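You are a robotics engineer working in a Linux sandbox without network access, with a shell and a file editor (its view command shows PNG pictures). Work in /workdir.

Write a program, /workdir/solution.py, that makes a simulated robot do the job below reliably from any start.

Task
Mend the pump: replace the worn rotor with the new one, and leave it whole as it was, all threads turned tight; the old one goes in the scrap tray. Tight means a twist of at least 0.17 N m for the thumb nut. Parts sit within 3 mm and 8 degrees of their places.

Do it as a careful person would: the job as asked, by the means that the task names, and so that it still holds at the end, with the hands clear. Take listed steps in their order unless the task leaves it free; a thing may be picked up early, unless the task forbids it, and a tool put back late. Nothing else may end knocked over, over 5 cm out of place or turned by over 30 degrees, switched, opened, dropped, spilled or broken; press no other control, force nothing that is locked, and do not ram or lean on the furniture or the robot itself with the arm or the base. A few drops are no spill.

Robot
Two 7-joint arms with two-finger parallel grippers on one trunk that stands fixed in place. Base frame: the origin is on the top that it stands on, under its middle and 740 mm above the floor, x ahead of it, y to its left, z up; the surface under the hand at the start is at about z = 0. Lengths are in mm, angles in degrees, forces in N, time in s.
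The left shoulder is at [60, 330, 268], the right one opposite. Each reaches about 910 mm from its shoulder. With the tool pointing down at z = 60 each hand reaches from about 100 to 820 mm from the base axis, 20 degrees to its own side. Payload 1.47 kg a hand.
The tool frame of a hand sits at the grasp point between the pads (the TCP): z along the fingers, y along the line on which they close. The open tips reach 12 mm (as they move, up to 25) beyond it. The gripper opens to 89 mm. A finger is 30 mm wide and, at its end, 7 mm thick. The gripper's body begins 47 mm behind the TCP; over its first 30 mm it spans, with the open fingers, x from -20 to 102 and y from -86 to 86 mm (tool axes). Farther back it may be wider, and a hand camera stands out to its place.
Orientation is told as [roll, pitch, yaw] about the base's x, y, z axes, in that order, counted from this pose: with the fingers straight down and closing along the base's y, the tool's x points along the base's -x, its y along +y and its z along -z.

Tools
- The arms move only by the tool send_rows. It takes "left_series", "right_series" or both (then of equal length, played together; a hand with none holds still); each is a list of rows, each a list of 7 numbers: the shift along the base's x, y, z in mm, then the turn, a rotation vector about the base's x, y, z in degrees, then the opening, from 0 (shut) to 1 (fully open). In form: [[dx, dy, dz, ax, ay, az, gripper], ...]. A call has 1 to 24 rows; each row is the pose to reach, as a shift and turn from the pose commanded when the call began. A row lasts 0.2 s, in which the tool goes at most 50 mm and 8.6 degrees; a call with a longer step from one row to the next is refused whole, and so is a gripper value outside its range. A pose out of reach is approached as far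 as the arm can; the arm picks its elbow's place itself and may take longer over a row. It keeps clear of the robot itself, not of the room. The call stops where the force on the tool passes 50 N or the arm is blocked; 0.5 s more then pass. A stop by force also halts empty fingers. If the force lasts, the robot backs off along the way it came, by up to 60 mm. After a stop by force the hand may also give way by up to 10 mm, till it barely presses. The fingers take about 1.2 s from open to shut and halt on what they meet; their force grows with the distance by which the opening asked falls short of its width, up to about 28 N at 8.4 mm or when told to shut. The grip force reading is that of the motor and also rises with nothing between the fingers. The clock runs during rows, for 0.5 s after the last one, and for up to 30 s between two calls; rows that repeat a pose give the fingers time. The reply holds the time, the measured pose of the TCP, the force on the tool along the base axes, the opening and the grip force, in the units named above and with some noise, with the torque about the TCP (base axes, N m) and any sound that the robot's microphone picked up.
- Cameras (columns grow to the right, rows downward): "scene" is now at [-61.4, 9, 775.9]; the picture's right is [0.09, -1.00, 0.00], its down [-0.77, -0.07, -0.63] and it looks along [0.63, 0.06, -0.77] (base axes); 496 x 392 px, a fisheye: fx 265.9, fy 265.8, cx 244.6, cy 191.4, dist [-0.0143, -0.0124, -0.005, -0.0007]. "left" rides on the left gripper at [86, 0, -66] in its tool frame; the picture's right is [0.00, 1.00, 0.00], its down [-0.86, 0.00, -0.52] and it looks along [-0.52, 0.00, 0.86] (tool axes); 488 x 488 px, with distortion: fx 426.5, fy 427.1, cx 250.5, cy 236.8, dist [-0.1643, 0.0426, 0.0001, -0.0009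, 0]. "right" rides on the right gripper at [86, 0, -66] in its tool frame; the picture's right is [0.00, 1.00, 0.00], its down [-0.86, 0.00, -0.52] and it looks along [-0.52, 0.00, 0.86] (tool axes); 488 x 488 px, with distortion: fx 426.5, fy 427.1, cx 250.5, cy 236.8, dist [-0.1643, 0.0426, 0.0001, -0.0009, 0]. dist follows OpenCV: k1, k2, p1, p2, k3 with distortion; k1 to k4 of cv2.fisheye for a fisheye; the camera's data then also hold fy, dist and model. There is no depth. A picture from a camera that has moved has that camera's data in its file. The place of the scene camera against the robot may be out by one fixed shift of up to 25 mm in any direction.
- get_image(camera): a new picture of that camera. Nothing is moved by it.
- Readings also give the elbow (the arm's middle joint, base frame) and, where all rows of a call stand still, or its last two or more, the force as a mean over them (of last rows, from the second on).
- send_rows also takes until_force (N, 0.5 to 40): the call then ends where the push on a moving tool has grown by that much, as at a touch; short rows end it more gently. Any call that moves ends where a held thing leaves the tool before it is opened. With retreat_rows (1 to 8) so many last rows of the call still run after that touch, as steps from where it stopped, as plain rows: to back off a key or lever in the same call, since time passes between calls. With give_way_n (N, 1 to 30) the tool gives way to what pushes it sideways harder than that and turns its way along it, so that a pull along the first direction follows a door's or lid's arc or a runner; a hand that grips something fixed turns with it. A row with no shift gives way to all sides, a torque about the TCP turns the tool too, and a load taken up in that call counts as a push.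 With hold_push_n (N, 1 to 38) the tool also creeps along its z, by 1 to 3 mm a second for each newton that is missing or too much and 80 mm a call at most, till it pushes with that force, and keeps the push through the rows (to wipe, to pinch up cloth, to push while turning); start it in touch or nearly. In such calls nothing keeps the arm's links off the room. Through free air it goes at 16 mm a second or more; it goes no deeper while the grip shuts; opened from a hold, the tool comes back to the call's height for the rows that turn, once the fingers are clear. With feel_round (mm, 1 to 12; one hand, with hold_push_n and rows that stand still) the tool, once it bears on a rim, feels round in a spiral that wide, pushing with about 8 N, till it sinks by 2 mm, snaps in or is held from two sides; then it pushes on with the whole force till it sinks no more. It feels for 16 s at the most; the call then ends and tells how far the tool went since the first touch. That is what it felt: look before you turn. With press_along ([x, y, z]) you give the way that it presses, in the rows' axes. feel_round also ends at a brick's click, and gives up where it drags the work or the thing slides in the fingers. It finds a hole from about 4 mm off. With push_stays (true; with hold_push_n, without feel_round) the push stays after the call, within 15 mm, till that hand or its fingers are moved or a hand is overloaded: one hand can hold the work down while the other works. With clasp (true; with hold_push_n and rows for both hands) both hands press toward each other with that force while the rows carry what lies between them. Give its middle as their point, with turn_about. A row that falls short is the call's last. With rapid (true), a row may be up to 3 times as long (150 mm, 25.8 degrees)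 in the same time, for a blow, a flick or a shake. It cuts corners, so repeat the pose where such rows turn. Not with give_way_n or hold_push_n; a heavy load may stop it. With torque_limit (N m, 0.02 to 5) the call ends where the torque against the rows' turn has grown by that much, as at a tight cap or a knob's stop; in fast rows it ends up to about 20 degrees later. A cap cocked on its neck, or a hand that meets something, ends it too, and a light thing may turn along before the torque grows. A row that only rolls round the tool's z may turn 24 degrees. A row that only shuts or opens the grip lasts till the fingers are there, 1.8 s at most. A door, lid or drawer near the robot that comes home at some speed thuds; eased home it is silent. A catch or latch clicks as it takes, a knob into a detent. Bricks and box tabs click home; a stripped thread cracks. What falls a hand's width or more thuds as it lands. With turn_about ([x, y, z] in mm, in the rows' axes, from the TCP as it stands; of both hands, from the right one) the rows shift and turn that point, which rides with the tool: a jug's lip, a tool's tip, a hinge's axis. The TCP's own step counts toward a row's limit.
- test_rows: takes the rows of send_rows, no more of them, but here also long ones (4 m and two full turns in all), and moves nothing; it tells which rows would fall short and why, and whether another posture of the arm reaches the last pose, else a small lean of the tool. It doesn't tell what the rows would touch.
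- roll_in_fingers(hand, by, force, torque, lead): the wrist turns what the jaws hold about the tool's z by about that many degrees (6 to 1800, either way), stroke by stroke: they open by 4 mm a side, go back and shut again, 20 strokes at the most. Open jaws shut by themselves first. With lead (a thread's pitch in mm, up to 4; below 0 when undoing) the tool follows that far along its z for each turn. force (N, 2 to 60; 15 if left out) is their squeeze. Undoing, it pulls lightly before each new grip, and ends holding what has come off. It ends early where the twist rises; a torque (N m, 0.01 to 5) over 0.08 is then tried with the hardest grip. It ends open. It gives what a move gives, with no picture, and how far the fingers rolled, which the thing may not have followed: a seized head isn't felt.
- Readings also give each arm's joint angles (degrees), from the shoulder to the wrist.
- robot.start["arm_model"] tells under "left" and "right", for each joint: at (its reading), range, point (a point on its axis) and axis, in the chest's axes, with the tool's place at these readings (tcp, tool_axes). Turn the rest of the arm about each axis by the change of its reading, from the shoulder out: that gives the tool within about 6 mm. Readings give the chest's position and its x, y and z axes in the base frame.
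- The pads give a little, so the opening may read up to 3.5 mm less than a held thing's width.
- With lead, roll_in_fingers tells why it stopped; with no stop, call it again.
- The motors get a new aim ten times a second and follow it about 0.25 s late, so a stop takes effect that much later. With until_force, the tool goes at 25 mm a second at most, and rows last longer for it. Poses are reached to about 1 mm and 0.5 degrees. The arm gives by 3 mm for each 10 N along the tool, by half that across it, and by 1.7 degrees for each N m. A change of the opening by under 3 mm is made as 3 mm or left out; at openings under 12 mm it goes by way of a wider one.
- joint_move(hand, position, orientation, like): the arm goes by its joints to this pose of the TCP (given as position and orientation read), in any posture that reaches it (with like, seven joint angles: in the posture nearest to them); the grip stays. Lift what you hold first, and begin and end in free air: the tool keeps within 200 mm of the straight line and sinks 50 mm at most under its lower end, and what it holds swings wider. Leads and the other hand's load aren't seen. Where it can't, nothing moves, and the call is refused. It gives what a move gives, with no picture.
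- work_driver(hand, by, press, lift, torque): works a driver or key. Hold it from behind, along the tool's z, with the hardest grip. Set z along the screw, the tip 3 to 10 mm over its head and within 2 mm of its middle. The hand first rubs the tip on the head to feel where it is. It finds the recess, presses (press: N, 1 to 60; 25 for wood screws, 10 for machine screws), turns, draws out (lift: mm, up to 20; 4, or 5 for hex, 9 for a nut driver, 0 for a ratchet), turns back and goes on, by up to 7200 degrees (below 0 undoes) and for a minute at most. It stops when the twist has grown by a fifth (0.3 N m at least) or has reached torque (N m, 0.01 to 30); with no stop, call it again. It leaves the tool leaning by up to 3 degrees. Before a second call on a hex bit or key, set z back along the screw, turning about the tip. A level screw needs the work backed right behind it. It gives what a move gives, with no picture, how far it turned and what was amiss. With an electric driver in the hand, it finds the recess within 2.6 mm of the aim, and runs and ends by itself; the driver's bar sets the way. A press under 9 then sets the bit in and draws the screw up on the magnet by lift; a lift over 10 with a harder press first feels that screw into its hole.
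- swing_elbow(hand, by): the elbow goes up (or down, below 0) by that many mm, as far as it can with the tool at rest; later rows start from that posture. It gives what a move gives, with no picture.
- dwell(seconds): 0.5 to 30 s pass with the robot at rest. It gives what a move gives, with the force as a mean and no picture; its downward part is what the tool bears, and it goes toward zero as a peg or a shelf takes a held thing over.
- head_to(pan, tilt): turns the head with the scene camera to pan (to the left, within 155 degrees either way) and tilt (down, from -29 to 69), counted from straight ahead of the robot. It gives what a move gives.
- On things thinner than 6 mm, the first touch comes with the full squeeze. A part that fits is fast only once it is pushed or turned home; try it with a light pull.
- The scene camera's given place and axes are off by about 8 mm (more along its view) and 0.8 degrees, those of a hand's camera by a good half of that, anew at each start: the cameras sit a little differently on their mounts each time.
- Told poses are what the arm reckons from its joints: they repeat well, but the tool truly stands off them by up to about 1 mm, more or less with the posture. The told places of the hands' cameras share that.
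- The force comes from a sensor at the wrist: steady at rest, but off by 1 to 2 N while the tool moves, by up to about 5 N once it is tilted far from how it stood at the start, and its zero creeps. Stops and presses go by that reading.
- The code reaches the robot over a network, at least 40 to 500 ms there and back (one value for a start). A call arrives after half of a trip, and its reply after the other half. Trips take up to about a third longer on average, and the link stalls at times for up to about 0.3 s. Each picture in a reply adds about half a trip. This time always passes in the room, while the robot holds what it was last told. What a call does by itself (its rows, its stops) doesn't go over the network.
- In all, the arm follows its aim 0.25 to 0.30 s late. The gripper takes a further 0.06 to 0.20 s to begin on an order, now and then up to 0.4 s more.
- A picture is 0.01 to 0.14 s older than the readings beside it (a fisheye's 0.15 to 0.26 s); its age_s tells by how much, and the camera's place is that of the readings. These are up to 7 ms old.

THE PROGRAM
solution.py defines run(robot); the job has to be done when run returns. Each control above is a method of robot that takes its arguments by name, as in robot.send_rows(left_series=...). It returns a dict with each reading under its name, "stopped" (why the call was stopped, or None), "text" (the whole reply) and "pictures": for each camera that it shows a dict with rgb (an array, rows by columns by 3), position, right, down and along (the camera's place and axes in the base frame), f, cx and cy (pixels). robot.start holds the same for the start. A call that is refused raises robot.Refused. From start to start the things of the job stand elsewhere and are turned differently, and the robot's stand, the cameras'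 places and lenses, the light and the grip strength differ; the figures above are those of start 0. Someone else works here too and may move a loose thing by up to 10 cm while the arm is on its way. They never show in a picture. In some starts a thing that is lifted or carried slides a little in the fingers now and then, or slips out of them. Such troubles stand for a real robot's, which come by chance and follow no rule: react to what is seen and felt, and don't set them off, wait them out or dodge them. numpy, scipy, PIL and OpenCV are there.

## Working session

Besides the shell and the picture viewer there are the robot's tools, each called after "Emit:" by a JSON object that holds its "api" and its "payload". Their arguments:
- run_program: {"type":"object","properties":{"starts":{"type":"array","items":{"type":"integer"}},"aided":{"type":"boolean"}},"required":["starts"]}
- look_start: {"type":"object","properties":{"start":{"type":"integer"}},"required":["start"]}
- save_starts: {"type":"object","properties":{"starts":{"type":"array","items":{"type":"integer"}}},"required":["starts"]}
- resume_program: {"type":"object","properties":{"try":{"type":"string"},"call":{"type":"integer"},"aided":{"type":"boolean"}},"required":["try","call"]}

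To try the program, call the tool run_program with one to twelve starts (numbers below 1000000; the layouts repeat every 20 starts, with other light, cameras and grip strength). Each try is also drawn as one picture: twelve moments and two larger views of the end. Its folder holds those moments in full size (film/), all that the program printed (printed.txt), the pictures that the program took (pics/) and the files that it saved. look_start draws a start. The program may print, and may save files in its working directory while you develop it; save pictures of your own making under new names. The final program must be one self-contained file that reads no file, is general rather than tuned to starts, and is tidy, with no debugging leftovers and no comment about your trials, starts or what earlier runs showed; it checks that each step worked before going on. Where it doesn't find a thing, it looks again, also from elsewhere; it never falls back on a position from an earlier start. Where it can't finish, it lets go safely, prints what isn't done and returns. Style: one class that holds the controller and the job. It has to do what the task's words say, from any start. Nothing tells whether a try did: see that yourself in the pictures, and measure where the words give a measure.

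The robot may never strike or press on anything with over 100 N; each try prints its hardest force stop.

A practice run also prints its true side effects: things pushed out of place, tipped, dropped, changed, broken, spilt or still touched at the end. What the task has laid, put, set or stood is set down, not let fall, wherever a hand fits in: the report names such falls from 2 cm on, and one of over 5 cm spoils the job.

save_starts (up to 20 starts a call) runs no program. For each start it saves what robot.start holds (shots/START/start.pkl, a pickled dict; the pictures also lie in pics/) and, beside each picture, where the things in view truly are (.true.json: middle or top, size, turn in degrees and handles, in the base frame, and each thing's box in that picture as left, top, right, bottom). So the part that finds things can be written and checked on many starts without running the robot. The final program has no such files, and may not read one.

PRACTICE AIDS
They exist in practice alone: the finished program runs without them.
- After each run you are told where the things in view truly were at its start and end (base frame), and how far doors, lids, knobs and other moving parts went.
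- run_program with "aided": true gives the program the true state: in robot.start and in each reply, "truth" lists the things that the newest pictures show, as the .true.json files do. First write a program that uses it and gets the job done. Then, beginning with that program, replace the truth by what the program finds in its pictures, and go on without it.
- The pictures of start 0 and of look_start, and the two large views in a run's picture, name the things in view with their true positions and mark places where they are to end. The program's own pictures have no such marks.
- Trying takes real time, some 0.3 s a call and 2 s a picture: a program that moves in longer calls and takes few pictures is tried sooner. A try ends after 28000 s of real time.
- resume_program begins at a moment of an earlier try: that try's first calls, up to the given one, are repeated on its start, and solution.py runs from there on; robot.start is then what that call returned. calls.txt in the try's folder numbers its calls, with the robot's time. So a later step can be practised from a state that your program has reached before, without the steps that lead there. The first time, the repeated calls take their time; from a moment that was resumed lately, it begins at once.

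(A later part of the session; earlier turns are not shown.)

```bash
cd /workdir; sed -n 900,1300p dev/core.py
```

```text
        change = abs(view['colour'] - self.first_view['colour']).max(2)
        changed = cv2.dilate(np.float32(change > 0.2), np.ones((3, 3)))
        for free in (changed, view['free']):
            yield from self.patches(dict(view, free=free), kind, *BENCH)
        for side in ((110, 0), (0, -170), (-130, 0), (0, 170)):
            yield from around(pump + side)

    def is_on_pump(self, xy):
        return np.all(abs(self.apply(inv(self.pump['right']), np.r_[xy, 0])[:2]) < (50, 76))

    def stands(self, name, pose):
        return self.tilt_of(pose) < (3 if PARTS[name] is COVER else 8) and pose[2, 3] < 2

    def inspect(self, name, xy):
        """Looks closely for a part at a place: its pose, how well that is borne out, and a view.

        Where one view leaves doubt, three are taken: always for a nut, as it can lean unnoticed.
        """
        part, kind = PARTS[name], PARTS[name]['kind']
        if self.is_on_pump(xy) and part is not TRAY:
            views = [self.look(name, xy, 200, anew) for anew in (False, True, True)]
            return *self.examine(views, name, xy, range(62, 87, 6), 72), views[-1]
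        radius, step = (24, 3) if part['period'] == 180 else (9, 1.5)
        for _ in range(3):
            view = self.look(name, xy)
            places = self.patches(view, kind, xy - 130, xy + 130)
            place = min(places, key=lambda place: norm(place - xy), default=xy)
            pose, quality = max((self.match(view, kind, self.pose(*guess), radius, step, part['period'])
                                 for guess in (place, xy)), key=lambda item: item[1])
            if quality < LIKELY:
                break
            shift, xy = norm(pose[:2, 3] - xy), pose[:2, 3]
            place, places = xy, [xy]
            if shift < 10:
                break
        absent = not places or norm(place - xy) > 2 * radius + 25
        if absent or part is TRAY or quality > SURE and part is not NUT:
            return pose, quality, view
        views = [view, *(self.look(name, place, anew=True) for _ in range(2))]
        closer, support = self.examine(views, name, place, [2], 2 * radius)
        agrees = self.stands(name, closer) and norm(closer[:2, 3] - pose[:2, 3]) < 3
        if agrees or quality > SURE and support < FOUND:
            return pose, max(quality, support), view
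        return closer, support, view

    def locate(self, name):
        """Finds a loose part, however it lies, and ends over it."""
        part, tried = PARTS[name], []
        self.unwind()
        for xy in self.likely_places(name):
            xy = self.pump['right'][:2, 3] if self.is_on_pump(xy) else xy
            looks = sum(norm(xy - other) < 20 for other in tried)
            if looks > (not self.is_on_pump(xy)) or np.any(self.near(self.tall, xy, 10)[:, 2] > 150):
                continue
            tried.append(xy)
            pose, quality, view = self.inspect(name, xy)
            if quality < (LIKELY if part is TRAY else FOUND):
                continue
            if part is NUT and self.tilt_of(pose) < 20 and self.shows_hole(view, pose):
                pose = pose @ self.pose(z=NUT['height'], pitch=180)
            if part is COVER and abs(self.wrap(self.yaw_of(pose) - self.yaw_of(self.where[name]))) > 90:
                pose = pose @ self.pose(yaw=180)
            if self.stands(name, pose):
                pose = self.pose(*self.middle(name, pose)[:2], 0, self.yaw_of(pose))
            self.where[name] = pose
            return pose
        raise RuntimeError(f'the {name} is not to be found')

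    def confirm(self, name, view):
        """The pose of a part that a view has to show about where it was last."""
        pose, quality = self.match(view, PARTS[name]['kind'], self.where[name], 15, 3, 12)
        if quality < 0.3:
            raise RuntimeError(f'the {name} is no longer where it was')
        self.where[name] = pose
        return pose

    # ---------------------------------------------------------------- handling

    def check_hold(self):
        if self.held and self.reading('width') < self.gap - 8:
            name = self.held
            self.let_go(0)
            raise RuntimeError(f'the {name} is not in the fingers')

    def let_go(self, z):
        """Notes that the held part now stands below the hand, at a height."""
        pose = self.measured(self.hand) @ self.hold
        self.where[self.held] = self.pose(*self.middle(self.held, pose)[:2], z, self.yaw_of(pose))
        self.held = None

    def grasp(self, name, pose):
        """Comes down on a part that stands at this pose and takes it."""
        part, xy = PARTS[name], pose[:2, 3]
        z = pose[2, 3] + part['grip']
        yaw = self.stance(xy, z, self.obstacles(name), self.yaw_of(pose), self.squarely(part))
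        self.close_on(name, pose, np.r_[xy, z, yaw, 0, 0], OPEN, part['width'] - 4, part['width'] + 4)

    def close_on(self, name, pose, aim, grip, least, most):
        """Takes a part from an aim. The fingers have to halt between two openings."""
        self.travel(aim[:2], *aim[3:5], grip=grip)
        if not self.lower(aim[2]):
            raise RuntimeError(f'the fingers met something on the way to the {name}')
        self.move(grip=0)
        self.gap = self.reading('width')
        if not least < self.gap < most:
            self.move(grip=grip)
            raise RuntimeError(f'the fingers did not get hold of the {name}')
        self.held, self.hold = name, inv(self.measured(self.hand)) @ pose
        self.hold[1, 3] -= self.apply(self.hold, np.array([0, 0, PARTS[name]['grip'] - 17]))[1]

    def release(self, z):
        self.let_go(z)
        self.move(grip=max(OPEN, (self.gap + 14) / SPAN))

    def lift(self):
        """Draws the held part straight up and off whatever it sits on."""
        name, aim = self.held, self.aim[self.hand]
        z = max(self.headroom([aim])[0], aim[2] + 5)
        if not self.move(z=z, step=5, until_force=15):
            self.lower(aim[2])
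            self.release(self.foot())
            raise RuntimeError(f'the {name} does not come free')

    def foot(self):
        return (self.measured(self.hand) @ self.hold)[2, 3]

    def set_down(self, xy, yaw, pitch=0, floor=0):
        """Stands the held part on a level surface, by touch."""
        z = floor - self.underside(pitch)
        self.travel(xy, yaw, pitch)
        if not self.lower(z + 10) or self.lower(z - 12, 3, 3):
            self.tall = np.vstack([self.tall, np.r_[xy, 30]])
            raise RuntimeError(f'the {self.held} did not come to stand where it should')
        self.release(floor)
        self.go(z=CRUISE)

    def put_aside(self):
        """Sets the held part on a free place, as nearly upright as the hand can lean."""
        (xy, yaw), pitch = self.free_spot(self.held), 0
        lean, _ = self.righting(self.hold[:3, 2])
        if abs(lean) > 4:
            z = -self.underside(lean)
            options = self.stances(xy, z, self.obstacles(self.held), pitch=lean)
            aims = [np.r_[xy, z, yaw, lean, 0] for yaw, room in options if room > 8]
            with suppress(RuntimeError):
                yaw, pitch = self.reachable(aims)[3:5]
        self.set_down(xy, yaw, pitch)

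    def is_handy(self, name, pose):
        """Whether a part stands upright on the bench, where the hand can take it to its goal."""
        xy, part, points = pose[:2, 3], PARTS[name], self.obstacles(name)
        _, room = self.stances(xy, part['grip'], points, self.yaw_of(pose), self.squarely(part))[0]
        spare = self.spare_reach(self.hand, np.array([xy, self.goal_of(name)])).min()
        return self.stands(name, pose) and room > 3 and spare > -15

    def is_seated(self, name, pose):
        part, off = PARTS[name], inv(self.pump['right'] @ self.seat_of(name)) @ pose
        rise, lean = (THREAD_Z - NUT_Z, 20) if part is NUT else (0, 4)
        return norm(off[:2, 3]) < 3 and off[2, 3] < rise + part['slack'] and self.tilt_of(off) < lean

    def is_scrapped(self, name, pose):
        return name == 'worn rotor' and np.all(
            abs(self.middle(name, inv(self.where['tray']) @ pose)) < (35, 50, 30))

    def stand_up(self, name):
        """Finds a loose part and, unless it has fallen into its place, sees that it can be taken."""
        for _ in range(6):
            pose = self.locate(name)
            if self.is_seated(name, pose):
                self.fitted.add(name)
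            if name in self.fitted or self.is_scrapped(name, pose) or self.is_handy(name, pose):
                return pose
            aims, opening = self.awkward_grasps(name, pose)
            self.close_on(name, pose, self.reachable(aims), opening / SPAN, opening - 26, opening - 4)
            self.lift()
            self.put_aside()
        raise RuntimeError(f'the {name} cannot be stood up')

    def measure_hold(self):
        """Looks at how the held part lies in the fingers, as it may have slid or turned."""
        part, view = PARTS[self.held], self.take(self.hand)
        seen = view['eye'] @ view['hand']

        def hold(values):
            return self.pose(*values[:3]) @ self.hold @ self.pose(yaw=values[3])

        starts = [(0, 0, -drop, turn) for drop in (0, 2.5)
                  for turn in ((0, -4, 4, -8, 8) if part['period'] else (0,))]
        values, _ = max((self.fit([view], self.shape(part['kind']), lambda v: [seen @ hold(v)],
                                  (1, 0.5, 2, 8), start, (5, 3, 3, 2)) for start in starts),
                        key=lambda item: item[1])
        self.hold = hold(values)

    def over(self, goal, yaw):
        """Place and yaw (next to the given one) of the hand that puts the held part on a goal."""
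        period = PARTS[self.held]['period'] or 1
        yaw = self.wrap(self.yaw_of(goal) - self.yaw_of(self.hold), yaw, period)
        return goal[:3, 3] - self.pose(yaw=yaw)[:3, :3] @ self.hold[:3, 3], yaw

    def insert(self, z):
        """Lowers the held part on to its seat on the pump, whose height is z."""
        name, part = self.held, PARTS[self.held]
        goal = self.pump[self.hand] @ self.seat_of(name)
        goal[2, 3] = z
        costs = {turn: 20 * (part is COVER and turn > 0)
                 for turn in range(0, 360, part['period'] or 15)}
        yaw = self.stance(goal[:2, 3], z + part['grip'], self.obstacles(name),
                          self.yaw_of(goal) - self.yaw_of(self.hold), costs)
        for radius in (1, 1.5, 2):
            tcp, yaw = self.over(goal, yaw)
            self.travel(tcp[:2], yaw)
            above = self.aim[self.hand][2]
            self.measure_hold()
            tcp, yaw = self.over(goal, yaw)
            ring = [radius * self.pose(yaw=180 + turn)[:2, 0] for turn in (0, 60, -60, 120, -120, 180)]
            for offset in (0, *ring):
                self.go(tcp[:2] + offset, min(self.aim[self.hand][2] + 3, above), yaw)
                self.lower(tcp[2] - 6, step=3)
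                if self.foot() < z + part['slack']:
                    self.release(z)
                    self.fitted.add(name)
                    return
        raise RuntimeError(f'the {name} does not go on to its seat')

    # ----------------------------------------------------------------- threads

    def stroke_ends(self, xy):
        """The two yaws between which the wrist works a nut: clockwise end, other end."""
        middle = self.bearing(xy) + SIDE[self.hand] * 180
        return middle - STROKE / 2, middle + STROKE / 2

    def is_caught(self):
        """Whether the gripped nut resists a light pull."""
        z = self.aim[self.hand][2]
        caught = not self.move(z=z + 3.5, step=1.5, until_force=5)
        if caught:
            self.move(z=z)
        return caught

    def approach_nut(self, xy, yaw, z):
        self.travel(xy, self.stance(xy, z, self.obstacles()), grip=LOOSE)
        self.move(yaw=yaw)
        self.take(self.hand)
        if not self.lower(z):
            raise RuntimeError('the fingers met something on the way to the nut')

    def unscrew(self, name):
        seat = self.pump[self.hand] @ self.seat_of(name)
        xy, z = seat[:2, 3], NUT_Z + NUT['grip']
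        first, last = self.stroke_ends(xy)
        self.approach_nut(xy, first, z)
        for _ in range(16):
            z = min(z + THREAD_PITCH * STROKE / 360, THREAD_Z + NUT['grip'] + 0.5)
            self.move(z=z, yaw=last, grip=0)
            if self.reading('width') < NUT['width'] - 5:
                raise RuntimeError(f'the {name} is not in the fingers')
            if z > THREAD_Z + NUT['grip'] and not self.is_caught():
                self.held, self.hold, self.gap = name, self.pose(z=-NUT['grip']), NUT['width']
                return
            self.move(xy, yaw=first, grip=LOOSE)
        raise RuntimeError(f'the {name} does not come off')

    def screw_on(self, name):
        """Runs a nut that sits on its stud down the thread, and tightens it."""
        xy = (self.pump[self.hand] @ self.seat_of(name))[:2, 3]
        z = THREAD_Z + NUT['grip']
        last, first = self.stroke_ends(xy)
        if norm(self.aim[self.hand][:3] - [*xy, z]) > 6:
            self.approach_nut(xy, first, z)
        for _ in range(16):
            self.move(xy, z, first, grip=LOOSE)
            z = max(z - THREAD_PITCH * STROKE / 360, NUT_Z + NUT['grip'])
            ran = self.move(z=z, yaw=last, grip=0, torque_limit=0.12)
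            if self.reading('width') < NUT['width'] - 5:
                self.fitted.discard(name)
                raise RuntimeError(f'the {name} is not on its stud')
            if not ran and self.tighten(xy, first):
                if self.gap_under(name) < NUT['slack']:
                    return
                self.remove(name)
                raise RuntimeError(f'the {name} binds before it is down')
        raise RuntimeError(f'the {name} does not come tight')

    def gap_under(self, name):
        """How far the camera clearly sees a nut on its stud stand above its seat."""
        view, seat = self.take(self.hand), self.pump[self.hand] @ self.seat_of(name)
        values, quality = self.fit(
            [view], self.shape('nut'), lambda v: [view['eye'] @ seat @ self.pose(*v)],
            (0.3, 0.3, 5), (0, 0, 2), (12, 8, 5, 3, 2))
        return values[2] if quality > 0.7 else 0

    def tighten(self, xy, yaw):
        """Turns a nut on in small steps. True once it has borne the full twist thrice."""
        self.move(xy, yaw=yaw, grip=LOOSE)
        rest, twists = self.reading('moment')[2], []
        self.move(xy, grip=0)
        while len(twists) < 9 and np.sum(np.greater(twists, TIGHT)) < 3:
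            self.move(yaw=self.aim[self.hand][3] - 8, turn=4)
            twists.append(self.reading('moment')[2] - rest)
        self.move(grip=LOOSE)
        return np.sum(np.greater(twists, TIGHT)) >= 3

    # --------------------------------------------------------------------- job

    def remove(self, name):
        """Takes a part off the pump and lifts it clear."""
        self.unwind()
        self.use(self.hand_for(name, self.pump['right'][:2, 3]))
        if PARTS[name] is NUT:
            self.unscrew(name)
        else:
            self.grasp(name, self.pump[self.hand] @ self.seat_of(name))
        self.fitted.discard(name)
        self.lift()

    def take_off(self, name):
        """Stands a nut or the cover on the bench."""
        if name not in self.fitted:
            self.stand_up(name)
        if name in self.fitted:
            self.remove(name)
            self.put_aside()

    def scrap(self, name):
        """Stands the worn rotor in the tray."""
        xy = self.locate('tray')[:2, 3]
        if name not in self.fitted and self.is_scrapped(name, self.stand_up(name)):
            return
        if name in self.fitted:
            self.remove(name)
        else:
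            self.grasp(name, self.where[name])
        yaw = self.stance(xy, TRAY_FLOOR + ROTOR['grip'], self.obstacles(name, 'tray'))
        self.travel(xy, yaw)
        self.set_down(self.confirm('tray', self.take(self.hand))[:2, 3], yaw, floor=TRAY_FLOOR)
        view = self.take(self.hand)
        self.confirm('tray', view)
        if not self.is_scrapped(name, self.confirm(name, view)):
            raise RuntimeError(f'the {name} stands beside the tray')

    def put_on(self, name):
        """Fits a part to the pump; a nut is also screwed tight."""
        if name not in self.fitted:
            self.stand_up(name)
        if name not in self.fitted:
            self.grasp(name, self.where[name])
            self.measure_hold()
            self.insert(THREAD_Z if PARTS[name] is NUT else self.seat_of(name)[2, 3])
        if PARTS[name] is NUT:
            self.screw_on(name)
        self.go(z=max(CRUISE, self.aim[self.hand][2]))

    def free_hand(self):
        """After a mishap: stands what is held on the bench and lifts the hand clear."""
        if self.held:
            self.put_aside()
        if self.hand:
            self.move(grip=max(OPEN, self.grip[self.hand]))
            if not self.move(z=max(CRUISE, self.aim[self.hand][2])):
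                self.park(self.hand)

    def withdraw(self):
        """Lets go of what is held, on a free place or else straight below, and parks the hand."""
        with suppress(Exception):
            self.free_hand()
        with suppress(Exception):
            if self.held:
                self.lower(0)
                self.release(self.foot())
        if self.hand:
            self.park(self.hand)

    def run(self):
        steps = [('find the pump and the parts', self.prepare),
                 ('take the right nut off', self.take_off, 'right nut'),
                 ('take the left nut off', self.take_off, 'left nut'),
                 ('take the cover off', self.take_off, 'cover'),
                 ('put the worn rotor in the tray', self.scrap, 'worn rotor'),
                 ('put the new rotor in', self.put_on, 'new rotor'),
                 ('put the cover on', self.put_on, 'cover'),
                 ('screw the right nut on', self.put_on, 'right nut'),
                 ('screw the left nut on', self.put_on, 'left nut')]
        failures = 0
        while steps and failures < 7 and self.calls < CALL_BUDGET:
            text, step, *arguments = steps[0]
            try:
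                if failures:
                    self.free_hand()
                step(*arguments)
                steps, failures = steps[1:], 0
            except Exception as trouble:
                print(f'Could not {text}: {trouble}.')
                failures += 1
        self.withdraw()
        print('Not done: ' + ', '.join(step[0] for step in steps) if steps else 'The pump is mended.')


def run(robot):
    PumpRepair(robot).run()
```

```bash
cd /workdir; cat dev/hook.py; cat dev/drop.py; cat dev/build.sh; cat dev/lg.sh; cat dev/mkresume.py; cat dev/off.py
```

```text
# ======================= development only =======================
import time as _time, pickle as _pickle, traceback as _tb
np.set_printoptions(suppress=True, linewidth=200, precision=2)
def _f(v, n=1): return '[' + ' '.join(('%.' + str(n) + 'f') % x for x in np.ravel(v)) + ']'
def _p(T):
    return 'None' if T is None else _f([*T[:3, 3], *Rotation.from_matrix(T[:3, :3]).as_euler('xyz', degrees=True)[::-1]])
class Dev(PumpRepair):
    WALL = 1400; MAXCALLS = 600; LOUD = False; TELL = False
    def __init__(s, robot):
        s.t0 = _time.time(); s.pics = []; s.states = {}; s.truth = None; s.log = open('log.txt', 'w')
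        super().__init__(robot)
    def say(s, *a, top=False):
        print('%4d %6.1f' % (s.calls, s.state['time_s']), *a, file=s.log, flush=True)
        if top: print('%4d %6.1f' % (s.calls, s.state['time_s']), *a)
    def call(s, control, **kw):
        if _time.time() - s.t0 > s.WALL or s.calls > s.MAXCALLS: raise KeyboardInterrupt('watchdog')
        r = super().call(control, **kw)
        if control == 'get_image':
            c = kw['camera']; p = dict(r['pictures'][c]); p['png'] = cv2.imencode('.png', p.pop('rgb')[:, :, ::-1])[1]
            if c != 'scene': p.update(tcp=s.state[c + '_position'], ori=s.state[c + '_orientation'], width=s.state[c + '_width'])
            p.update(cam=c, truth=r.get('truth'), mount=s.mount[c], pump=dict(s.pump), fitted=set(s.fitted), held=s.held, hold=s.hold, where=dict(s.where), call=s.calls, lens=dict(s.lens))
            s.pics.append(p); s.truth = r.get('truth')
            s.say('PIC', len(s.pics) - 1, c, '; '.join('%s %s y%.0f t%.0f' % (x['name'], _f([*x['centre'][:2], x['foot_top_z'][0]], 0), x['yaw'], x['tilt']) for x in (s.truth or []) if 'centre' in x and x['name'] != 'leaflet'))
        elif control == 'test_rows':
            s.say('test_rows', _f(list(kw.values())[0][-1], 0), r['text'][:150].replace('\n', ' '))
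        else:
            h = s.hand or 'right'; S = s.state
            extra = [l for l in r['text'].split('\n') if l and not l.startswith(('left_', 'right_', 'left joints', 'right joints', 'chest', 'head', 'time_s', 'stops so far'))]
            s.say(control, h[0], {k: v for k, v in kw.items() if 'series' not in k and k not in ('hand', 'like', 'position', 'orientation')} or '', 'p', _f(S[h + '_position'] + s.bias[h]), 'o', _f(S[h + '_orientation']), 'F', _f(S[h + '_contact_force']), 'M', _f(S[h + '_moment'], 2), 'w', S[h + '_width'], 'g', S[h + '_gripper_force'], 'j', _f(S[h + '_joint angles'], 0), ' | '.join(x[:200] for x in extra).replace("the force on the tool changed by as much as was asked; the commanded pose now lies on the row's line, as far along as the tool got", 'TOUCH'))
            odd = [x for x in extra if 'as much as was asked' not in x and 'torque grew' not in x]
            if odd and control != 'dwell': s.say('  !!', control, ' | '.join(odd).replace('; the commanded pose is now the measured one', '')[:200], top=s.LOUD)
        return r
    def match(s, view, kind, *a, **k):
        P, q = super().match(view, kind, *a, **k); s.say('   match', kind, _p(P), 'q %.2f' % q); return P, q
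    def examine(s, views, name, *a, **k):
        t = _time.process_time(); P, q = super().examine(views, name, *a, **k); s.say('   examine', name, _p(P), 'tilt %.0f q %.2f (%.0f s)' % (s.tilt_of(P), q, _time.process_time() - t), top=s.TELL); return P, q
    def gap_under(s, name):
        g = super().gap_under(name); s.say('GAP', name, '%.2f q %.2f' % (g, s.lastq)); return g
    def fit(s, *a, **k):
        v, q = super().fit(*a, **k); s.lastq = q; return v, q
    def confirm(s, name, view):
        s.say('>> confirm', name); return super().confirm(name, view)
    def calibrate(s, hand):
        super().calibrate(hand); s.say('CAL', hand, 'mount', _p(s.mount[hand]), 'pump', _p(s.pump[hand]), 'lens', _f(s.lens[hand][:3,3],2), 'q %.2f' % s.lastq)
    def measure_hold(s):
        old = s.hold; super().measure_hold(); s.say('HOLD', s.held, _p(old), '->', _p(s.hold), 'world', _p(s.measured(s.hand) @ s.hold))
    def run(s):
        try: super().run()
        except BaseException: print('CRASH', _tb.format_exc()[-400:]); s.say(_tb.format_exc())
        s.say('END wall %.0f' % (_time.time() - s.t0), top=True)
        _pickle.dump(s.pics, open('pics.pkl', 'wb')); _pickle.dump(s.states, open('states.pkl', 'wb'))
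def _trace(name):
    def f(s, *a, **k):
        if name in ('take_off', 'scrap', 'put_on', 'free_hand', 'locate', 'insert', 'screw_on'): s.states[s.calls, name] = _pickle.dumps({k: v for k, v in vars(s).items() if k not in ('robot', 'state', 'log', 'pics', 'states', 't0', 'truth')})
        s.say('>>', name, *[_p(x) if getattr(x, 'shape', 0) == (4, 4) else '%.2f' % x if isinstance(x, float) else x for x in a]); return getattr(PumpRepair, name)(s, *a, **k)
    setattr(Dev, name, f)
for _n in TRACE: 
    if hasattr(PumpRepair, _n): _trace(_n)
def run(robot):
    Dev(robot).run()

import random as _r
TRUE={'nut':'thumb nut','cover':'pump cover','rotor':'new rotor','worn':'worn rotor'}
class Drop(Dev):
    """injects drops at a random row of a carry"""
    P=0.6; HIGH=0.6; fuse=None; washeld=None; WALL=2400; MAXCALLS=1100; lost=None
    LIMIT={'nut':2,'cover':2,'rotor':1,'worn':1}
    def call(s,control,**kw):
        if not hasattr(s,'rng'): s.rng=_r.Random(int(sum(s.state['right_position'])*1000+s.robot.start['pictures']['scene']['rgb'].sum())); s.count={}
        if s.held!=s.washeld:
            s.washeld=s.held; s.fuse=None
            if s.held and s.count.get(s.held,0)<s.LIMIT[PARTS[s.held]['kind']] and s.rng.random()<s.P:
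                s.high=s.rng.random()<s.HIGH; s.fuse=s.rng.uniform(0,1.3 if s.high else 3.5)
        if control=='send_rows' and s.held and s.fuse is not None:
            key=s.hand+'_series'; rows=kw[key]; k=99; pump=s.pump['right'][:2,3]
            for i,r in enumerate(rows):
                z=s.foot()+r[2]; over=s.is_on_pump(s.aim[s.hand][:2]+r[:2]); seat=s.seat_of(s.held)[2,3]
                if (z>seat+22 if over else z>25) and (over or not s.high):
                    s.fuse-=0.2
                    if s.fuse<0: k=i; break
            if k<99:
                k=min(k,len(rows)-1); rows=[list(r) for r in rows[:k+2]]; g=(s.gap+6)/89
                for r in rows[k:]: r[6]=g
                kw[key]=rows; s.fuse=None; s.count[s.held]=s.count.get(s.held,0)+1
                r=super().call(control,**kw); s.lost=s.held
                s.say('DROP',s.held,_f(s.reading('position')-s.pump['right'][:3,3],0),top=True)
                s.grip[s.hand]=0; r=super().call(control,**{key:[[0]*7]}); r['stopped']='the held thing left the tool'
                return r
        r=super().call(control,**kw)
        return r
    def locate(s,name):
        n=s.calls
        try: pose=super().locate(name)
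        except RuntimeError:
            ts=[t for t in s.truth if t['name']==TRUE.get(PARTS[name]['kind']) and 'centre' in t]; s.say('NOTFOUND',name,[(t['centre'],t['tilt']) for t in ts],top=True); raise
        ts=[t for t in s.truth or [] if t['name']==TRUE.get(PARTS[name]['kind']) and 'centre' in t]
        if ts:
            mid=s.apply(pose,np.array([0,0,PARTS[name]['height']/2])); t=min(ts,key=lambda t:norm(mid-t['centre'])); e=norm(mid-t['centre']); de=abs(s.tilt_of(pose)-t['tilt'])
            if s.lost==name or t['tilt']>2 or e>3 or de>8:
                s.say('FOUND',name,'at',_f(t['centre']-s.pump['right'][:3,3],0),'tilt',t['tilt'],'in',s.calls-n,'calls',('WRONG e %.1f tilt %.0f'%(e,s.tilt_of(pose)) if e>3 or de>8 else ''),top=True)
        s.lost=None
        return pose
def run(robot): Drop(robot).run()
#!/bin/bash
cd /workdir
{ cat dev/core.py; echo; echo "TRACE='take_off scrap put_on locate inspect stand_up close_on set_down insert unscrew screw_on tighten free_hand survey park'.split()"; cat dev/hook.py; for f in "$@"; do cat $f; done; } > solution.py
python3 -c "import solution"
#!/bin/bash
# lg.sh run from to
awk -v a=$2 -v b=$3 '$1>=a && $1<=b' /workdir/runs/$1/log.txt | grep -v '  !! ' | sed -e 's/ j \[[^]]*\]//; s/; scrap tray[^;]*//; s/ M \[[^]]*\]//; s/send_rows //; s/until_force/uf/; s/; the commanded pose.*//; s/stopped in row/row/; s/(right hand)://; s/(left hand)://' | cut -c1-${4:-190}
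# mkresume.py RUN CALL STEPINDEX -> dev/resume.py
import sys,pickle,base64
run,call,step=sys.argv[1],int(sys.argv[2]),int(sys.argv[3])
S=pickle.load(open(f'/workdir/runs/{run}/states.pkl','rb'))
key=[k for k in S if k[0]==call][0]; print(key)
P=pickle.load(open(f'/workdir/runs/{run}/pics.pkl','rb'))
st=pickle.loads(S[key]); st.pop('first_view',None)
p0={k:v for k,v in P[0].items() if k not in('truth',)}
blob=base64.b64encode(pickle.dumps((st,p0))).decode()
open('/workdir/dev/resume.py','w').write(f'''
import base64 as _b
class Res(Dev):
    WALL=2000; MAXCALLS=700; TELL=True
    def restore(s):
        st,p0=_pickle.loads(_b.b64decode("{blob}"))
        vars(s).update(st)
        p0['rgb']=cv2.imdecode(p0['png'],1)[:,:,::-1]
        s.call=lambda *a,**k: dict(pictures=dict(scene=p0))
        s.first_view=s.take('scene'); del s.call
        s.skip={step}
    def prepare(s): s.free_hand()
    def take_off(s,n): s.skip-=1; s.skip>=0 or Dev.take_off(s,n)
    def scrap(s,n): s.skip-=1; s.skip>=0 or Dev.scrap(s,n)
    def put_on(s,n): s.skip-=1; s.skip>=0 or Dev.put_on(s,n)
def run(robot):
    class Fake:
        start=dict(robot.start,pictures={{h:dict(position=[0,0,0],right=[1,0,0],down=[0,1,0],along=[0,0,1]) for h in SIDE}})
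    s=Res(Fake); s.robot=robot; s.restore(); s.run()
''')
import sys, pickle, numpy as np, cv2, json, glob
sys.path.insert(0,'/workdir/dev')
np.set_printoptions(suppress=True,linewidth=200,precision=2)
import importlib
core=importlib.import_module('core')
from scipy.spatial.transform import Rotation as R
from numpy.linalg import inv,norm
NOM=np.eye(4); NOM[:3,:3]=R.from_euler('xyz',[148.86,0,90],degrees=True).as_matrix(); NOM[:3,3]=-86.4,0,66
class Off(core.PumpRepair):
    def __init__(s):
        s.mount={c:np.eye(4) for c in ('left','right','scene')}
        s.fitted={'right nut','left nut','cover','worn rotor'}; s.pump={}; s.where={}; s.held=None; s.sent={}; s.bias={}; s.lens={h:NOM for h in ('left','right')}
    def call(s,k,camera=None): return {'pictures':{camera:s.pic}}
    def measured(s,h): return s.pose(*s.pic['tcp'],*s.pic['ori'][::-1])
    def load(s,p,cam):
        if isinstance(p,str): p=pickle.load(open(p,'rb'))
        if 'png' in p: p=dict(p,rgb=cv2.imdecode(p['png'],1)[:,:,::-1])
        if 'lens' in p: s.lens=p['lens']
        if 'mount' in p: s.mount[cam]=p['mount']
        s.pic=p; s.state={cam+'_width':p.get('width',89)}
        return s.take(cam)
    def draw(s,v,items=(),sc=1.0):
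        im=v['rgb'][:,:,::-1].copy()
        im=cv2.resize(im,None,fx=sc,fy=sc,interpolation=cv2.INTER_CUBIC)
        f=cv2.resize(v['free'],None,fx=sc,fy=sc)
        cs,_=cv2.findContours(np.uint8(f<0.5),cv2.RETR_EXTERNAL,cv2.CHAIN_APPROX_NONE); cv2.drawContours(im,cs,-1,(255,0,255),1)
        for shape,pose in items:
            if isinstance(shape,str): shape=s.shape(shape)
            for _,px,*_ in s.outline(v,v['eye']@pose,shape):
                for p in px: cv2.circle(im,tuple(int(round(c)) for c in (p+.5)*sc-.5),1,(0,255,0),-1)
        return im
def grid(ims,cols):
    H=max(i.shape[0] for i in ims); W=max(i.shape[1] for i in ims)
    ims=[cv2.copyMakeBorder(i,0,H-i.shape[0],0,W-i.shape[1],0) for i in ims]
    while len(ims)%cols: ims.append(ims[0]*0)
    return np.vstack([np.hstack(ims[i:i+cols]) for i in range(0,len(ims),cols)])
```

```bash
cd /workdir; for s in 47 58 44 53 57; do echo == $s; grep -v '^ ' runs/033_start$s/printed.txt | head -30 | cut -c1-200; done
```

```text
== 47
Could not take the right nut off: the right nut is not in the fingers.
Could not take the left nut off: the left nut is not in the fingers.
Could not take the left nut off: the right hand does not get there.
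Could not take the left nut off: the right hand does not get there.
Could not take the left nut off: the right hand does not get there.
Could not take the left nut off: the right hand does not get there.
Could not take the left nut off: the right hand does not get there.
Could not take the left nut off: the right hand does not get there.
Not done: take the left nut off, take the cover off, put the worn rotor in the tray, put the new rotor in, put the cover on, screw the right nut on, screw the left nut on
== 58
Could not take the right nut off: the right nut is not in the fingers.
Could not take the right nut off: the right hand does not get there.
Could not take the right nut off: the right hand does not get there.
Could not take the right nut off: the right hand does not get there.
Could not take the right nut off: the right hand does not get there.
Could not take the right nut off: the right hand does not get there.
Could not take the right nut off: the right hand does not get there.
Not done: take the right nut off, take the left nut off, take the cover off, put the worn rotor in the tray, put the new rotor in, put the cover on, screw the right nut on, screw the left nut on
== 44
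Could not take the right nut off: the right nut is not in the fingers.
Could not take the cover off: the cover is not in the fingers.
Could not put the worn rotor in the tray: the worn rotor is not in the fingers.
Could not put the worn rotor in the tray: the worn rotor did not come to stand where it should.
Could not put the worn rotor in the tray: the worn rotor did not come to stand where it should.
Could not put the worn rotor in the tray: the worn rotor did not come to stand where it should.
Could not put the worn rotor in the tray: the worn rotor did not come to stand where it should.
Could not put the worn rotor in the tray: the worn rotor did not come to stand where it should.
Could not put the worn rotor in the tray: the worn rotor did not come to stand where it should.
Not done: put the worn rotor in the tray, put the new rotor in, put the cover on, screw the right nut on, screw the left nut on
== 53
Could not take the cover off: the cover is not in the fingers.
Could not take the cover off: the cover is not in the fingers.
Could not put the new rotor in: the new rotor is not in the fingers.
Could not put the cover on: the cover is not in the fingers.
Could not screw the right nut on: the right nut is not in the fingers.
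Could not screw the right nut on: the right nut is not in the fingers.
Could not screw the right nut on: the right hand does not get there.
Could not screw the right nut on: the right hand does not get there.
Could not screw the right nut on: the right hand does not get there.
Could not screw the right nut on: the right hand does not get there.
Could not screw the right nut on: the right hand does not get there.
Not done: screw the right nut on, screw the left nut on
== 57
Could not put the worn rotor in the tray: the worn rotor is not in the fingers.
Could not put the worn rotor in the tray: the left hand does not get there.
Could not put the worn rotor in the tray: the left hand does not get there.
Could not put the worn rotor in the tray: the left hand does not get there.
Could not put the worn rotor in the tray: the left hand does not get there.
Could not put the worn rotor in the tray: the left hand does not get there.
Could not put the worn rotor in the tray: the left hand does not get there.
Not done: put the worn rotor in the tray, put the new rotor in, put the cover on, screw the right nut on, screw the left nut on
```

```bash
cd /workdir; for s in 47 58; do echo == $s; grep -n -E 'DROP|FOUND|examine|>> (locate|stand_up|free_hand|close_on)' runs/033_start$s/log.txt | head -24 | cut -c1-170; done
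```

```text
== 47
71:  55  161.2 >> free_hand
75:  57  165.4 >> stand_up right nut
76:  57  165.4 >> locate right nut
86:  63  172.3    examine right nut [358.7 -53.8 0.2 -0.0 -2.1 -0.0] tilt 2 q 0.92 (0 s)
115:  88  265.4 DROP left nut [-1 53 134]
117:  89  267.1 >> free_hand
121:  91  270.2 >> stand_up left nut
122:  91  270.2 >> locate left nut
130:  97  278.4    examine left nut [360.9 150.9 85.5 13.2 -27.3 -11.8] tilt 30 q 0.98 (2 s)
131:  97  278.4 FOUND left nut at [-4 54 94] tilt 29 in 6 calls 
132:  97  278.4 >> free_hand
134:  97  278.4 >> stand_up left nut
135:  97  278.4 >> locate left nut
143: 103  291.0    examine left nut [360.9 150.9 85.7 13.3 -27.4 -11.8] tilt 30 q 0.98 (2 s)
144: 103  291.0 FOUND left nut at [-4 54 94] tilt 29 in 6 calls 
145: 103  291.0 >> free_hand
147: 103  291.0 >> stand_up left nut
148: 103  291.0 >> locate left nut
156: 109  304.0    examine left nut [360.9 151.2 85.6 0.0 -28.4 -4.6] tilt 29 q 1.00 (2 s)
157: 109  304.0 FOUND left nut at [-4 54 94] tilt 29 in 6 calls 
158: 109  304.0 >> free_hand
160: 109  304.0 >> stand_up left nut
161: 109  304.0 >> locate left nut
169: 115  317.5    examine left nut [361.1 150.9 85.8 13.5 -27.6 -12.5] tilt 30 q 0.95 (2 s)
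== 58
67:  53  150.0 DROP right nut [-1 -52 131]
69:  54  151.4 >> free_hand
73:  56  154.3 >> stand_up right nut
74:  56  154.3 >> locate right nut
82:  62  161.3    examine right nut [311.2 46.8 85.0 8.7 -22.0 -9.8] tilt 24 q 1.00 (2 s)
83:  62  161.3 FOUND right nut at [-4 -51 94] tilt 23 in 6 calls 
84:  62  161.3 >> free_hand
86:  62  161.3 >> stand_up right nut
87:  62  161.3 >> locate right nut
95:  68  173.3    examine right nut [311.2 46.5 85.1 9.0 -22.3 -10.4] tilt 25 q 1.00 (2 s)
96:  68  173.3 FOUND right nut at [-4 -51 94] tilt 23 in 6 calls 
97:  68  173.3 >> free_hand
99:  68  173.3 >> stand_up right nut
100:  68  173.3 >> locate right nut
108:  74  186.0    examine right nut [311.3 46.8 84.8 0.0 -23.3 -5.6] tilt 24 q 1.00 (2 s)
109:  74  186.0 FOUND right nut at [-4 -51 94] tilt 23 in 6 calls 
110:  74  186.0 >> free_hand
112:  74  186.0 >> stand_up right nut
113:  74  186.0 >> locate right nut
121:  80  198.1    examine right nut [311.2 47.0 85.2 -0.0 -23.3 -5.3] tilt 24 q 0.98 (2 s)
122:  80  198.1 FOUND right nut at [-4 -51 94] tilt 23 in 6 calls 
123:  80  198.1 >> free_hand
125:  80  198.1 >> stand_up right nut
126:  80  198.1 >> locate right nut
```

```bash
cd /workdir; for s in 44 53 57; do echo == $s; grep -n -E 'DROP|FOUND|examine' runs/033_start$s/log.txt | head -30 | cut -c1-170; done
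```

```text
== 44
68:  55  151.3 DROP right nut [-2 -162 67]
84:  63  161.0    examine right nut [357.6 -208.7 0.0 0.0 -0.7 -0.3] tilt 1 q 1.00 (0 s)
85:  63  161.0 FOUND right nut at [-2 -160 10] tilt 0 in 5 calls 
124:  96  268.4 DROP cover [1 -0 132]
139: 105  279.9    examine cover [359.7 -49.1 73.6 0.1 -0.2 0.3] tilt 0 q 0.71 (44 s)
140: 105  279.9 FOUND cover at [0 -1 87] tilt 0 in 6 calls 
174: 127  366.1 DROP worn rotor [-6 62 143]
195: 138  382.2    examine worn rotor [355.9 -50.9 62.5 -9.0 22.3 -26.2] tilt 34 q 0.60 (8 s)
196: 138  382.2 FOUND worn rotor at [0 -1 74] tilt 0 in 6 calls WRONG e 7.6 tilt 34
== 53
110:  90  255.0 DROP cover [0 1 132]
125:  99  265.9    examine cover [360.2 -100.6 73.7 -0.1 -0.3 -0.1] tilt 0 q 0.63 (46 s)
126:  99  265.9 FOUND cover at [-0 1 87] tilt 0 in 6 calls 
149: 113  320.5    examine cover [359.9 -100.7 73.8 -0.1 -0.2 -0.1] tilt 0 q 0.73 (44 s)
206: 145  421.1 DROP new rotor [75 -125 144]
219: 150  426.9 FOUND new rotor at [75 -125 18] tilt 0 in 2 calls 
251: 168  461.9 DROP cover [-111 99 132]
268: 177  475.3    examine cover [250.1 -15.9 11.6 -178.1 0.3 10.3] tilt 10 q 0.89 (6 s)
269: 177  475.3 FOUND cover at [-110 88 24] tilt 10 in 6 calls 
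316: 207  540.6    examine right nut [358.5 -259.0 -0.5 0.0 -0.3 -1.3] tilt 1 q 0.98 (0 s)
327: 213  555.9 DROP right nut [-2 -106 134]
344: 222  567.1    examine right nut [347.8 -189.4 35.2 3.7 -27.4 -94.8] tilt 94 q 0.25 (0 s)
357: 231  583.6    examine right nut [429.2 -189.6 -0.2 0.0 -0.9 -0.7] tilt 1 q 0.87 (0 s)
358: 231  583.6 FOUND right nut at [69 -88 10] tilt 0 in 15 calls 
384: 250  627.7    examine right nut [460.6 -217.1 -0.4 0.0 -1.1 0.4] tilt 1 q 0.96 (0 s)
394: 256  643.5 DROP right nut [1 -51 134]
409: 265  654.4    examine right nut [309.4 -59.0 67.8 1.3 -12.2 -31.5] tilt 34 q 0.26 (2 s)
422: 274  671.6    examine right nut [385.9 -162.1 14.6 0.1 0.0 83.1] tilt 83 q 0.19 (0 s)
433: 281  684.3    examine right nut [347.5 -162.6 15.5 0.2 0.0 79.2] tilt 79 q 0.16 (0 s)
449: 291  704.2    examine right nut [250.6 -64.3 -0.3 -4.5 4.7 -0.9] tilt 5 q 0.54 (0 s)
450: 291  704.2 FOUND right nut at [-109 37 9] tilt 0 in 32 calls 
464: 297  714.9    examine right nut [252.0 -64.5 -0.3 0.0 -2.7 -1.6] tilt 3 q 0.54 (0 s)
478: 303  725.7    examine right nut [251.9 -64.8 -0.4 0.0 -2.3 -3.0] tilt 4 q 0.53 (0 s)
492: 309  736.3    examine right nut [249.4 -54.7 13.7 9.3 0.0 107.1] tilt 107 q 0.55 (0 s)
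505: 318  754.3    examine right nut [323.0 -162.5 21.6 0.5 -0.0 79.1] tilt 79 q 0.25 (0 s)
516: 325  767.5    examine right nut [312.5 -26.9 9.4 -0.7 -0.0 83.6] tilt 84 q 0.22 (0 s)
527: 332  781.5    examine right nut [321.5 -168.3 14.8 10.8 12.6 29.8] tilt 32 q 0.21 (0 s)
536: 339  794.9    examine right nut [296.1 -51.4 94.1 -0.0 73.6 0.7] tilt 74 q 0.28 (1 s)
551: 348  815.5    examine right nut [252.0 -65.1 -0.7 0.0 -2.8 -4.7] tilt 5 q 0.52 (0 s)
565: 354  825.3    examine right nut [251.6 -64.6 -0.7 0.0 -1.1 -1.6] tilt 2 q 0.58 (0 s)
== 57
132: 105  306.5 DROP worn rotor [-11 134 144]
167: 124  344.7    examine worn rotor [294.4 -60.5 106.0 5.9 -18.4 -32.0] tilt 36 q 0.31 (10 s)
182: 133  375.1    examine worn rotor [215.7 -6.5 26.4 -102.7 47.3 -153.2] tilt 127 q 0.66 (2 s)
183: 133  375.1 FOUND worn rotor at [-84 54 17] tilt 126 in 23 calls 
204: 142  396.4    examine worn rotor [215.8 -6.7 26.7 180.0 44.0 146.2] tilt 127 q 0.67 (1 s)
205: 142  396.4 FOUND worn rotor at [-84 54 17] tilt 126 in 6 calls 
226: 151  418.2    examine worn rotor [215.5 -6.6 25.9 -102.4 47.6 -152.4] tilt 127 q 0.64 (1 s)
227: 151  418.2 FOUND worn rotor at [-84 54 17] tilt 126 in 6 calls 
248: 160  441.6    examine worn rotor [215.8 -6.8 26.4 -102.3 47.6 -153.1] tilt 127 q 0.68 (1 s)
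249: 160  441.6 FOUND worn rotor at [-84 54 17] tilt 126 in 6 calls 
270: 169  462.0    examine worn rotor [215.8 -6.6 26.8 180.0 44.2 146.7] tilt 127 q 0.68 (1 s)
271: 169  462.0 FOUND worn rotor at [-84 54 17] tilt 126 in 6 calls 
292: 178  482.4    examine worn rotor [215.7 -6.7 25.9 -58.8 15.1 -128.2] tilt 127 q 0.66 (1 s)
293: 178  482.4 FOUND worn rotor at [-84 54 17] tilt 126 in 6 calls 
```

```bash
cd /workdir; bash dev/lg.sh 033_start47 86 98 220; cat dev/grid.py; bash dev/lg.sh 033_start53 283 300 220
```

```text
  86  261.9 r {'uf': 5} p [359.8 151.1 115.6] o [-0.1 -0.3 10.1] F [3.0 -0.3 -1.5] w 24.9 g 27.7 
  87  263.5 r {'uf': 15} p [359.1 151.4 130.8] o [-0.1 -0.1 9.9] F [0.4 -0.1 -0.4] w 24.9 g 28.2 
  87  263.5 >> set_down [250  90] 10.03 0
  88  265.4 r  p [359.0 150.9 134.3] o [-0.1 -0.1 9.9] F [0.0 -0.6 -0.3] w 30.7 g 0.1 
  88  265.4 DROP left nut [-1 53 134]
  89  267.1 r  p [359.0 150.9 134.2] o [-0.1 -0.1 9.9] F [0.0 -0.6 -0.2] w 0.0 g 22.3 
  89  267.1 >> free_hand
  90  268.9 r  p [359.0 150.9 134.2] o [-0.1 -0.1 9.9] F [0.1 -0.5 -0.6] w 44.4 g 0.0 
  91  270.2 r  p [359.2 151.0 150.8] o [0.0 0.4 9.9] F [0.4 -0.8 -0.1] w 44.4 g 0.0 
  91  270.2 >> take_off left nut
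  91  270.2 >> stand_up left nut
  91  270.2 >> locate left nut
  91  270.2 >> inspect left nut [360.06  98.99]
  92  272.9 r  p [359.6 99.5 200.1] o [0.0 0.1 -5.2] F [0.1 -0.2 -0.3] w 88.7 g 0.1 
  93  272.9 PIC 16 right new rotor [279 -41 0] y-51 t0; pump cover [360 100 74] y-90 t0; thumb nut [356 153 77] y119 t29; thumb nut [358 -53 0] y149 t0; worn rotor [360 100 56] y-90 t0
  94  275.7 r  p [360.2 98.8 200.5] o [0.2 0.1 -125.0] F [0.3 -0.4 -0.3] w 88.7 g 0.1 
  95  275.7 PIC 17 right new rotor [279 -41 0] y-51 t0; pump cover [360 100 74] y-90 t0; thumb nut [356 153 77] y119 t29; thumb nut [358 -53 0] y149 t0; worn rotor [360 100 56] y-90 t0
  96  278.4 r  p [360.6 99.3 200.3] o [-0.2 0.3 114.8] F [0.1 -0.3 -0.3] w 88.7 g 0.1 
  97  278.4 PIC 18 right new rotor [279 -41 0] y-51 t0; pump cover [360 100 74] y-90 t0; thumb nut [356 153 77] y119 t29; thumb nut [358 -53 0] y149 t0; worn rotor [360 100 56] y-90 t0
  97  278.4    examine left nut [360.9 150.9 85.5 13.2 -27.3 -11.8] tilt 30 q 0.98 (2 s)
  97  278.4 FOUND left nut at [-4 54 94] tilt 29 in 6 calls 
  97  278.4 >> free_hand
  97  278.4 >> take_off left nut
  97  278.4 >> stand_up left nut
  97  278.4 >> locate left nut
  97  278.4 >> inspect left nut [360.06  98.99]
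  98  285.5 r  p [359.4 99.6 199.8] o [0.1 -0.2 -6.7] F [-0.1 -0.4 -0.6] w 88.7 g 0.0 
import sys,cv2,numpy as np,json
sys.path.insert(0,'/workdir/dev')
from off import grid
run=sys.argv[1]; cols=int(sys.argv[2]); ims=[]
for n in sys.argv[3:]:
    import glob
    f=glob.glob(f'/workdir/runs/{run}/pics/{int(n):03d}_*.png')[0]
    im=cv2.resize(cv2.imread(f),None,fx=.66,fy=.66,interpolation=cv2.INTER_AREA); j=json.load(open(f[:-3]+'json'))
    cv2.putText(im,f"{n} {np.round(j['position']).astype(int)}",(3,14),0,0.45,(0,255,0),1); ims.append(im)
cv2.imwrite('/workdir/dev/a.png',grid(ims,cols))
 283  690.1 r  p [259.6 -500.6 319.9] o [0.0 0.1 89.9] F [-0.2 0.2 -0.2] w 88.4 g 0.1 
 284  694.4 joint_move r  p [260.0 -500.7 320.1] o [0.1 0.1 -85.3] F [-0.5 0.2 -0.6] w 88.4 g 0.0 
 285  694.4 PIC 60 scene new rotor [360 -100 56] y0 t0; pump cover [360 -99 74] y-90 t0; thumb nut [251 -64 0] y123 t0; thumb nut [200 -350 0] y112 t180; worn rotor [341 151 4] y-90 t0
 285  694.4 >> inspect right nut [248. -64.]
 286  699.7 r  p [247.6 -64.7 149.4] o [0.1 0.0 -0.4] F [-0.2 0.3 -0.4] w 43.9 g 0.1 
 287  699.7 PIC 61 right new rotor [360 -100 56] y0 t0; pump cover [360 -99 74] y-90 t0; thumb nut [251 -64 0] y123 t0; thumb nut [200 -350 0] y112 t180; worn rotor [341 151 4] y-90 t0
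 287  699.7    match nut [313.5 -138.0 0.0 -0.0 0.0 0.0] q 0.15
 287  699.7    match nut [251.3 -64.0 0.0 -0.0 0.0 0.0] q 0.66
 288  702.0 r  p [251.8 -63.9 150.4] o [0.0 0.0 -120.5] F [-0.6 0.2 -0.6] w 43.9 g 0.2 
 289  702.0 PIC 62 right new rotor [360 -100 56] y0 t0; pump cover [360 -99 74] y-90 t0; thumb nut [251 -64 0] y123 t0; thumb nut [200 -350 0] y112 t180; worn rotor [341 151 4] y-90 t0
 290  704.2 r  p [251.5 -64.3 149.6] o [-0.3 0.1 119.7] F [-0.4 0.1 -0.2] w 43.9 g 0.2 
 291  704.2 PIC 63 right new rotor [360 -100 56] y0 t0; pump cover [360 -99 74] y-90 t0; thumb nut [251 -64 0] y123 t0; thumb nut [200 -350 0] y112 t180; worn rotor [341 151 4] y-90 t0
 291  704.2    examine right nut [250.6 -64.3 -0.3 -4.5 4.7 -0.9] tilt 5 q 0.54 (0 s)
 291  704.2 FOUND right nut at [-109 37 9] tilt 0 in 32 calls 
 291  704.2 >> free_hand
 291  704.2 >> put_on right nut
 291  704.2 >> stand_up right nut
 291  704.2 >> locate right nut
 291  704.2 >> inspect right nut [251.3  -64.02]
 292  710.4 r  p [251.1 -63.5 150.8] o [0.3 -0.3 0.8] F [-0.2 0.0 -0.2] w 43.9 g 0.0 
 293  710.4 PIC 64 right new rotor [360 -100 56] y0 t0; pump cover [360 -99 74] y-90 t0; thumb nut [251 -64 0] y123 t0; thumb nut [200 -350 0] y112 t180; worn rotor [341 151 4] y-90 t0
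 293  710.4    match nut [370.7 -89.1 0.0 -0.0 0.0 0.0] q 0.42
 293  710.4    match nut [251.4 -63.8 0.0 -0.0 0.0 0.0] q 0.65
 294  712.6 r  p [251.9 -63.6 149.6] o [0.0 0.0 -120.4] F [0.0 0.1 -0.4] w 43.9 g 0.1 
 295  712.6 PIC 65 right new rotor [360 -100 56] y0 t0; pump cover [360 -99 74] y-90 t0; thumb nut [251 -64 0] y123 t0; thumb nut [200 -350 0] y112 t180; worn rotor [341 151 4] y-90 t0
 296  714.9 r  p [251.3 -64.3 150.2] o [-0.1 0.4 120.0] F [-0.4 0.1 -0.6] w 43.9 g 0.1 
 297  714.9 PIC 66 right new rotor [360 -100 56] y0 t0; pump cover [360 -99 74] y-90 t0; thumb nut [251 -64 0] y123 t0; thumb nut [200 -350 0] y112 t180; worn rotor [341 151 4] y-90 t0
 297  714.9    examine right nut [252.0 -64.5 -0.3 0.0 -2.7 -1.6] tilt 3 q 0.54 (0 s)
 297  714.9 >> free_hand
 297  714.9 >> put_on right nut
 297  714.9 >> stand_up right nut
 297  714.9 >> locate right nut
 297  714.9 >> inspect right nut [251.4  -63.82]
 298  721.2 r  p [251.4 -64.3 149.7] o [0.1 -0.4 0.2] F [-0.1 0.0 -0.2] w 43.9 g 0.0 
 299  721.2 PIC 67 right new rotor [360 -100 56] y0 t0; pump cover [360 -99 74] y-90 t0; thumb nut [251 -64 0] y123 t0; thumb nut [200 -350 0] y112 t180; worn rotor [341 151 4] y-90 t0
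 299  721.2    match nut [371.3 -89.1 0.0 -0.0 0.0 0.0] q 0.42
 299  721.2    match nut [251.4 -63.9 0.0 -0.0 0.0 0.0] q 0.67
 300  723.5 r  p [251.1 -63.5 150.4] o [-0.2 0.1 -120.4] F [-0.4 0.4 -0.4] w 43.9 g 0.0 
```

```bash
cd /workdir/dev; cat t9.py; python3 t9.py 3 033_start47:16 033_start47:17 033_start47:18 033_start53:61 033_start53:62 033_start53:63
```

```text
from off import *
o=Off(); ims=[]
def add(run,i,sc=0.8):
    P=pickle.load(open(f'/workdir/runs/{run}/pics.pkl','rb')); p=P[i]; v=o.load(p,p['cam'])
    items=[]
    if p['held']: items=[(core.PARTS[p['held']]['kind'],v['hand']@p['hold'])]
    im=o.draw(v,items,sc); cv2.putText(im,f'{run} #{i}',(3,14),0,0.5,(0,255,0),1); ims.append(im)
for a in sys.argv[2:]:
    r,i=a.split(':'); add(r,int(i))
cv2.imwrite('/workdir/dev/a.png',grid(ims,int(sys.argv[1])))
```

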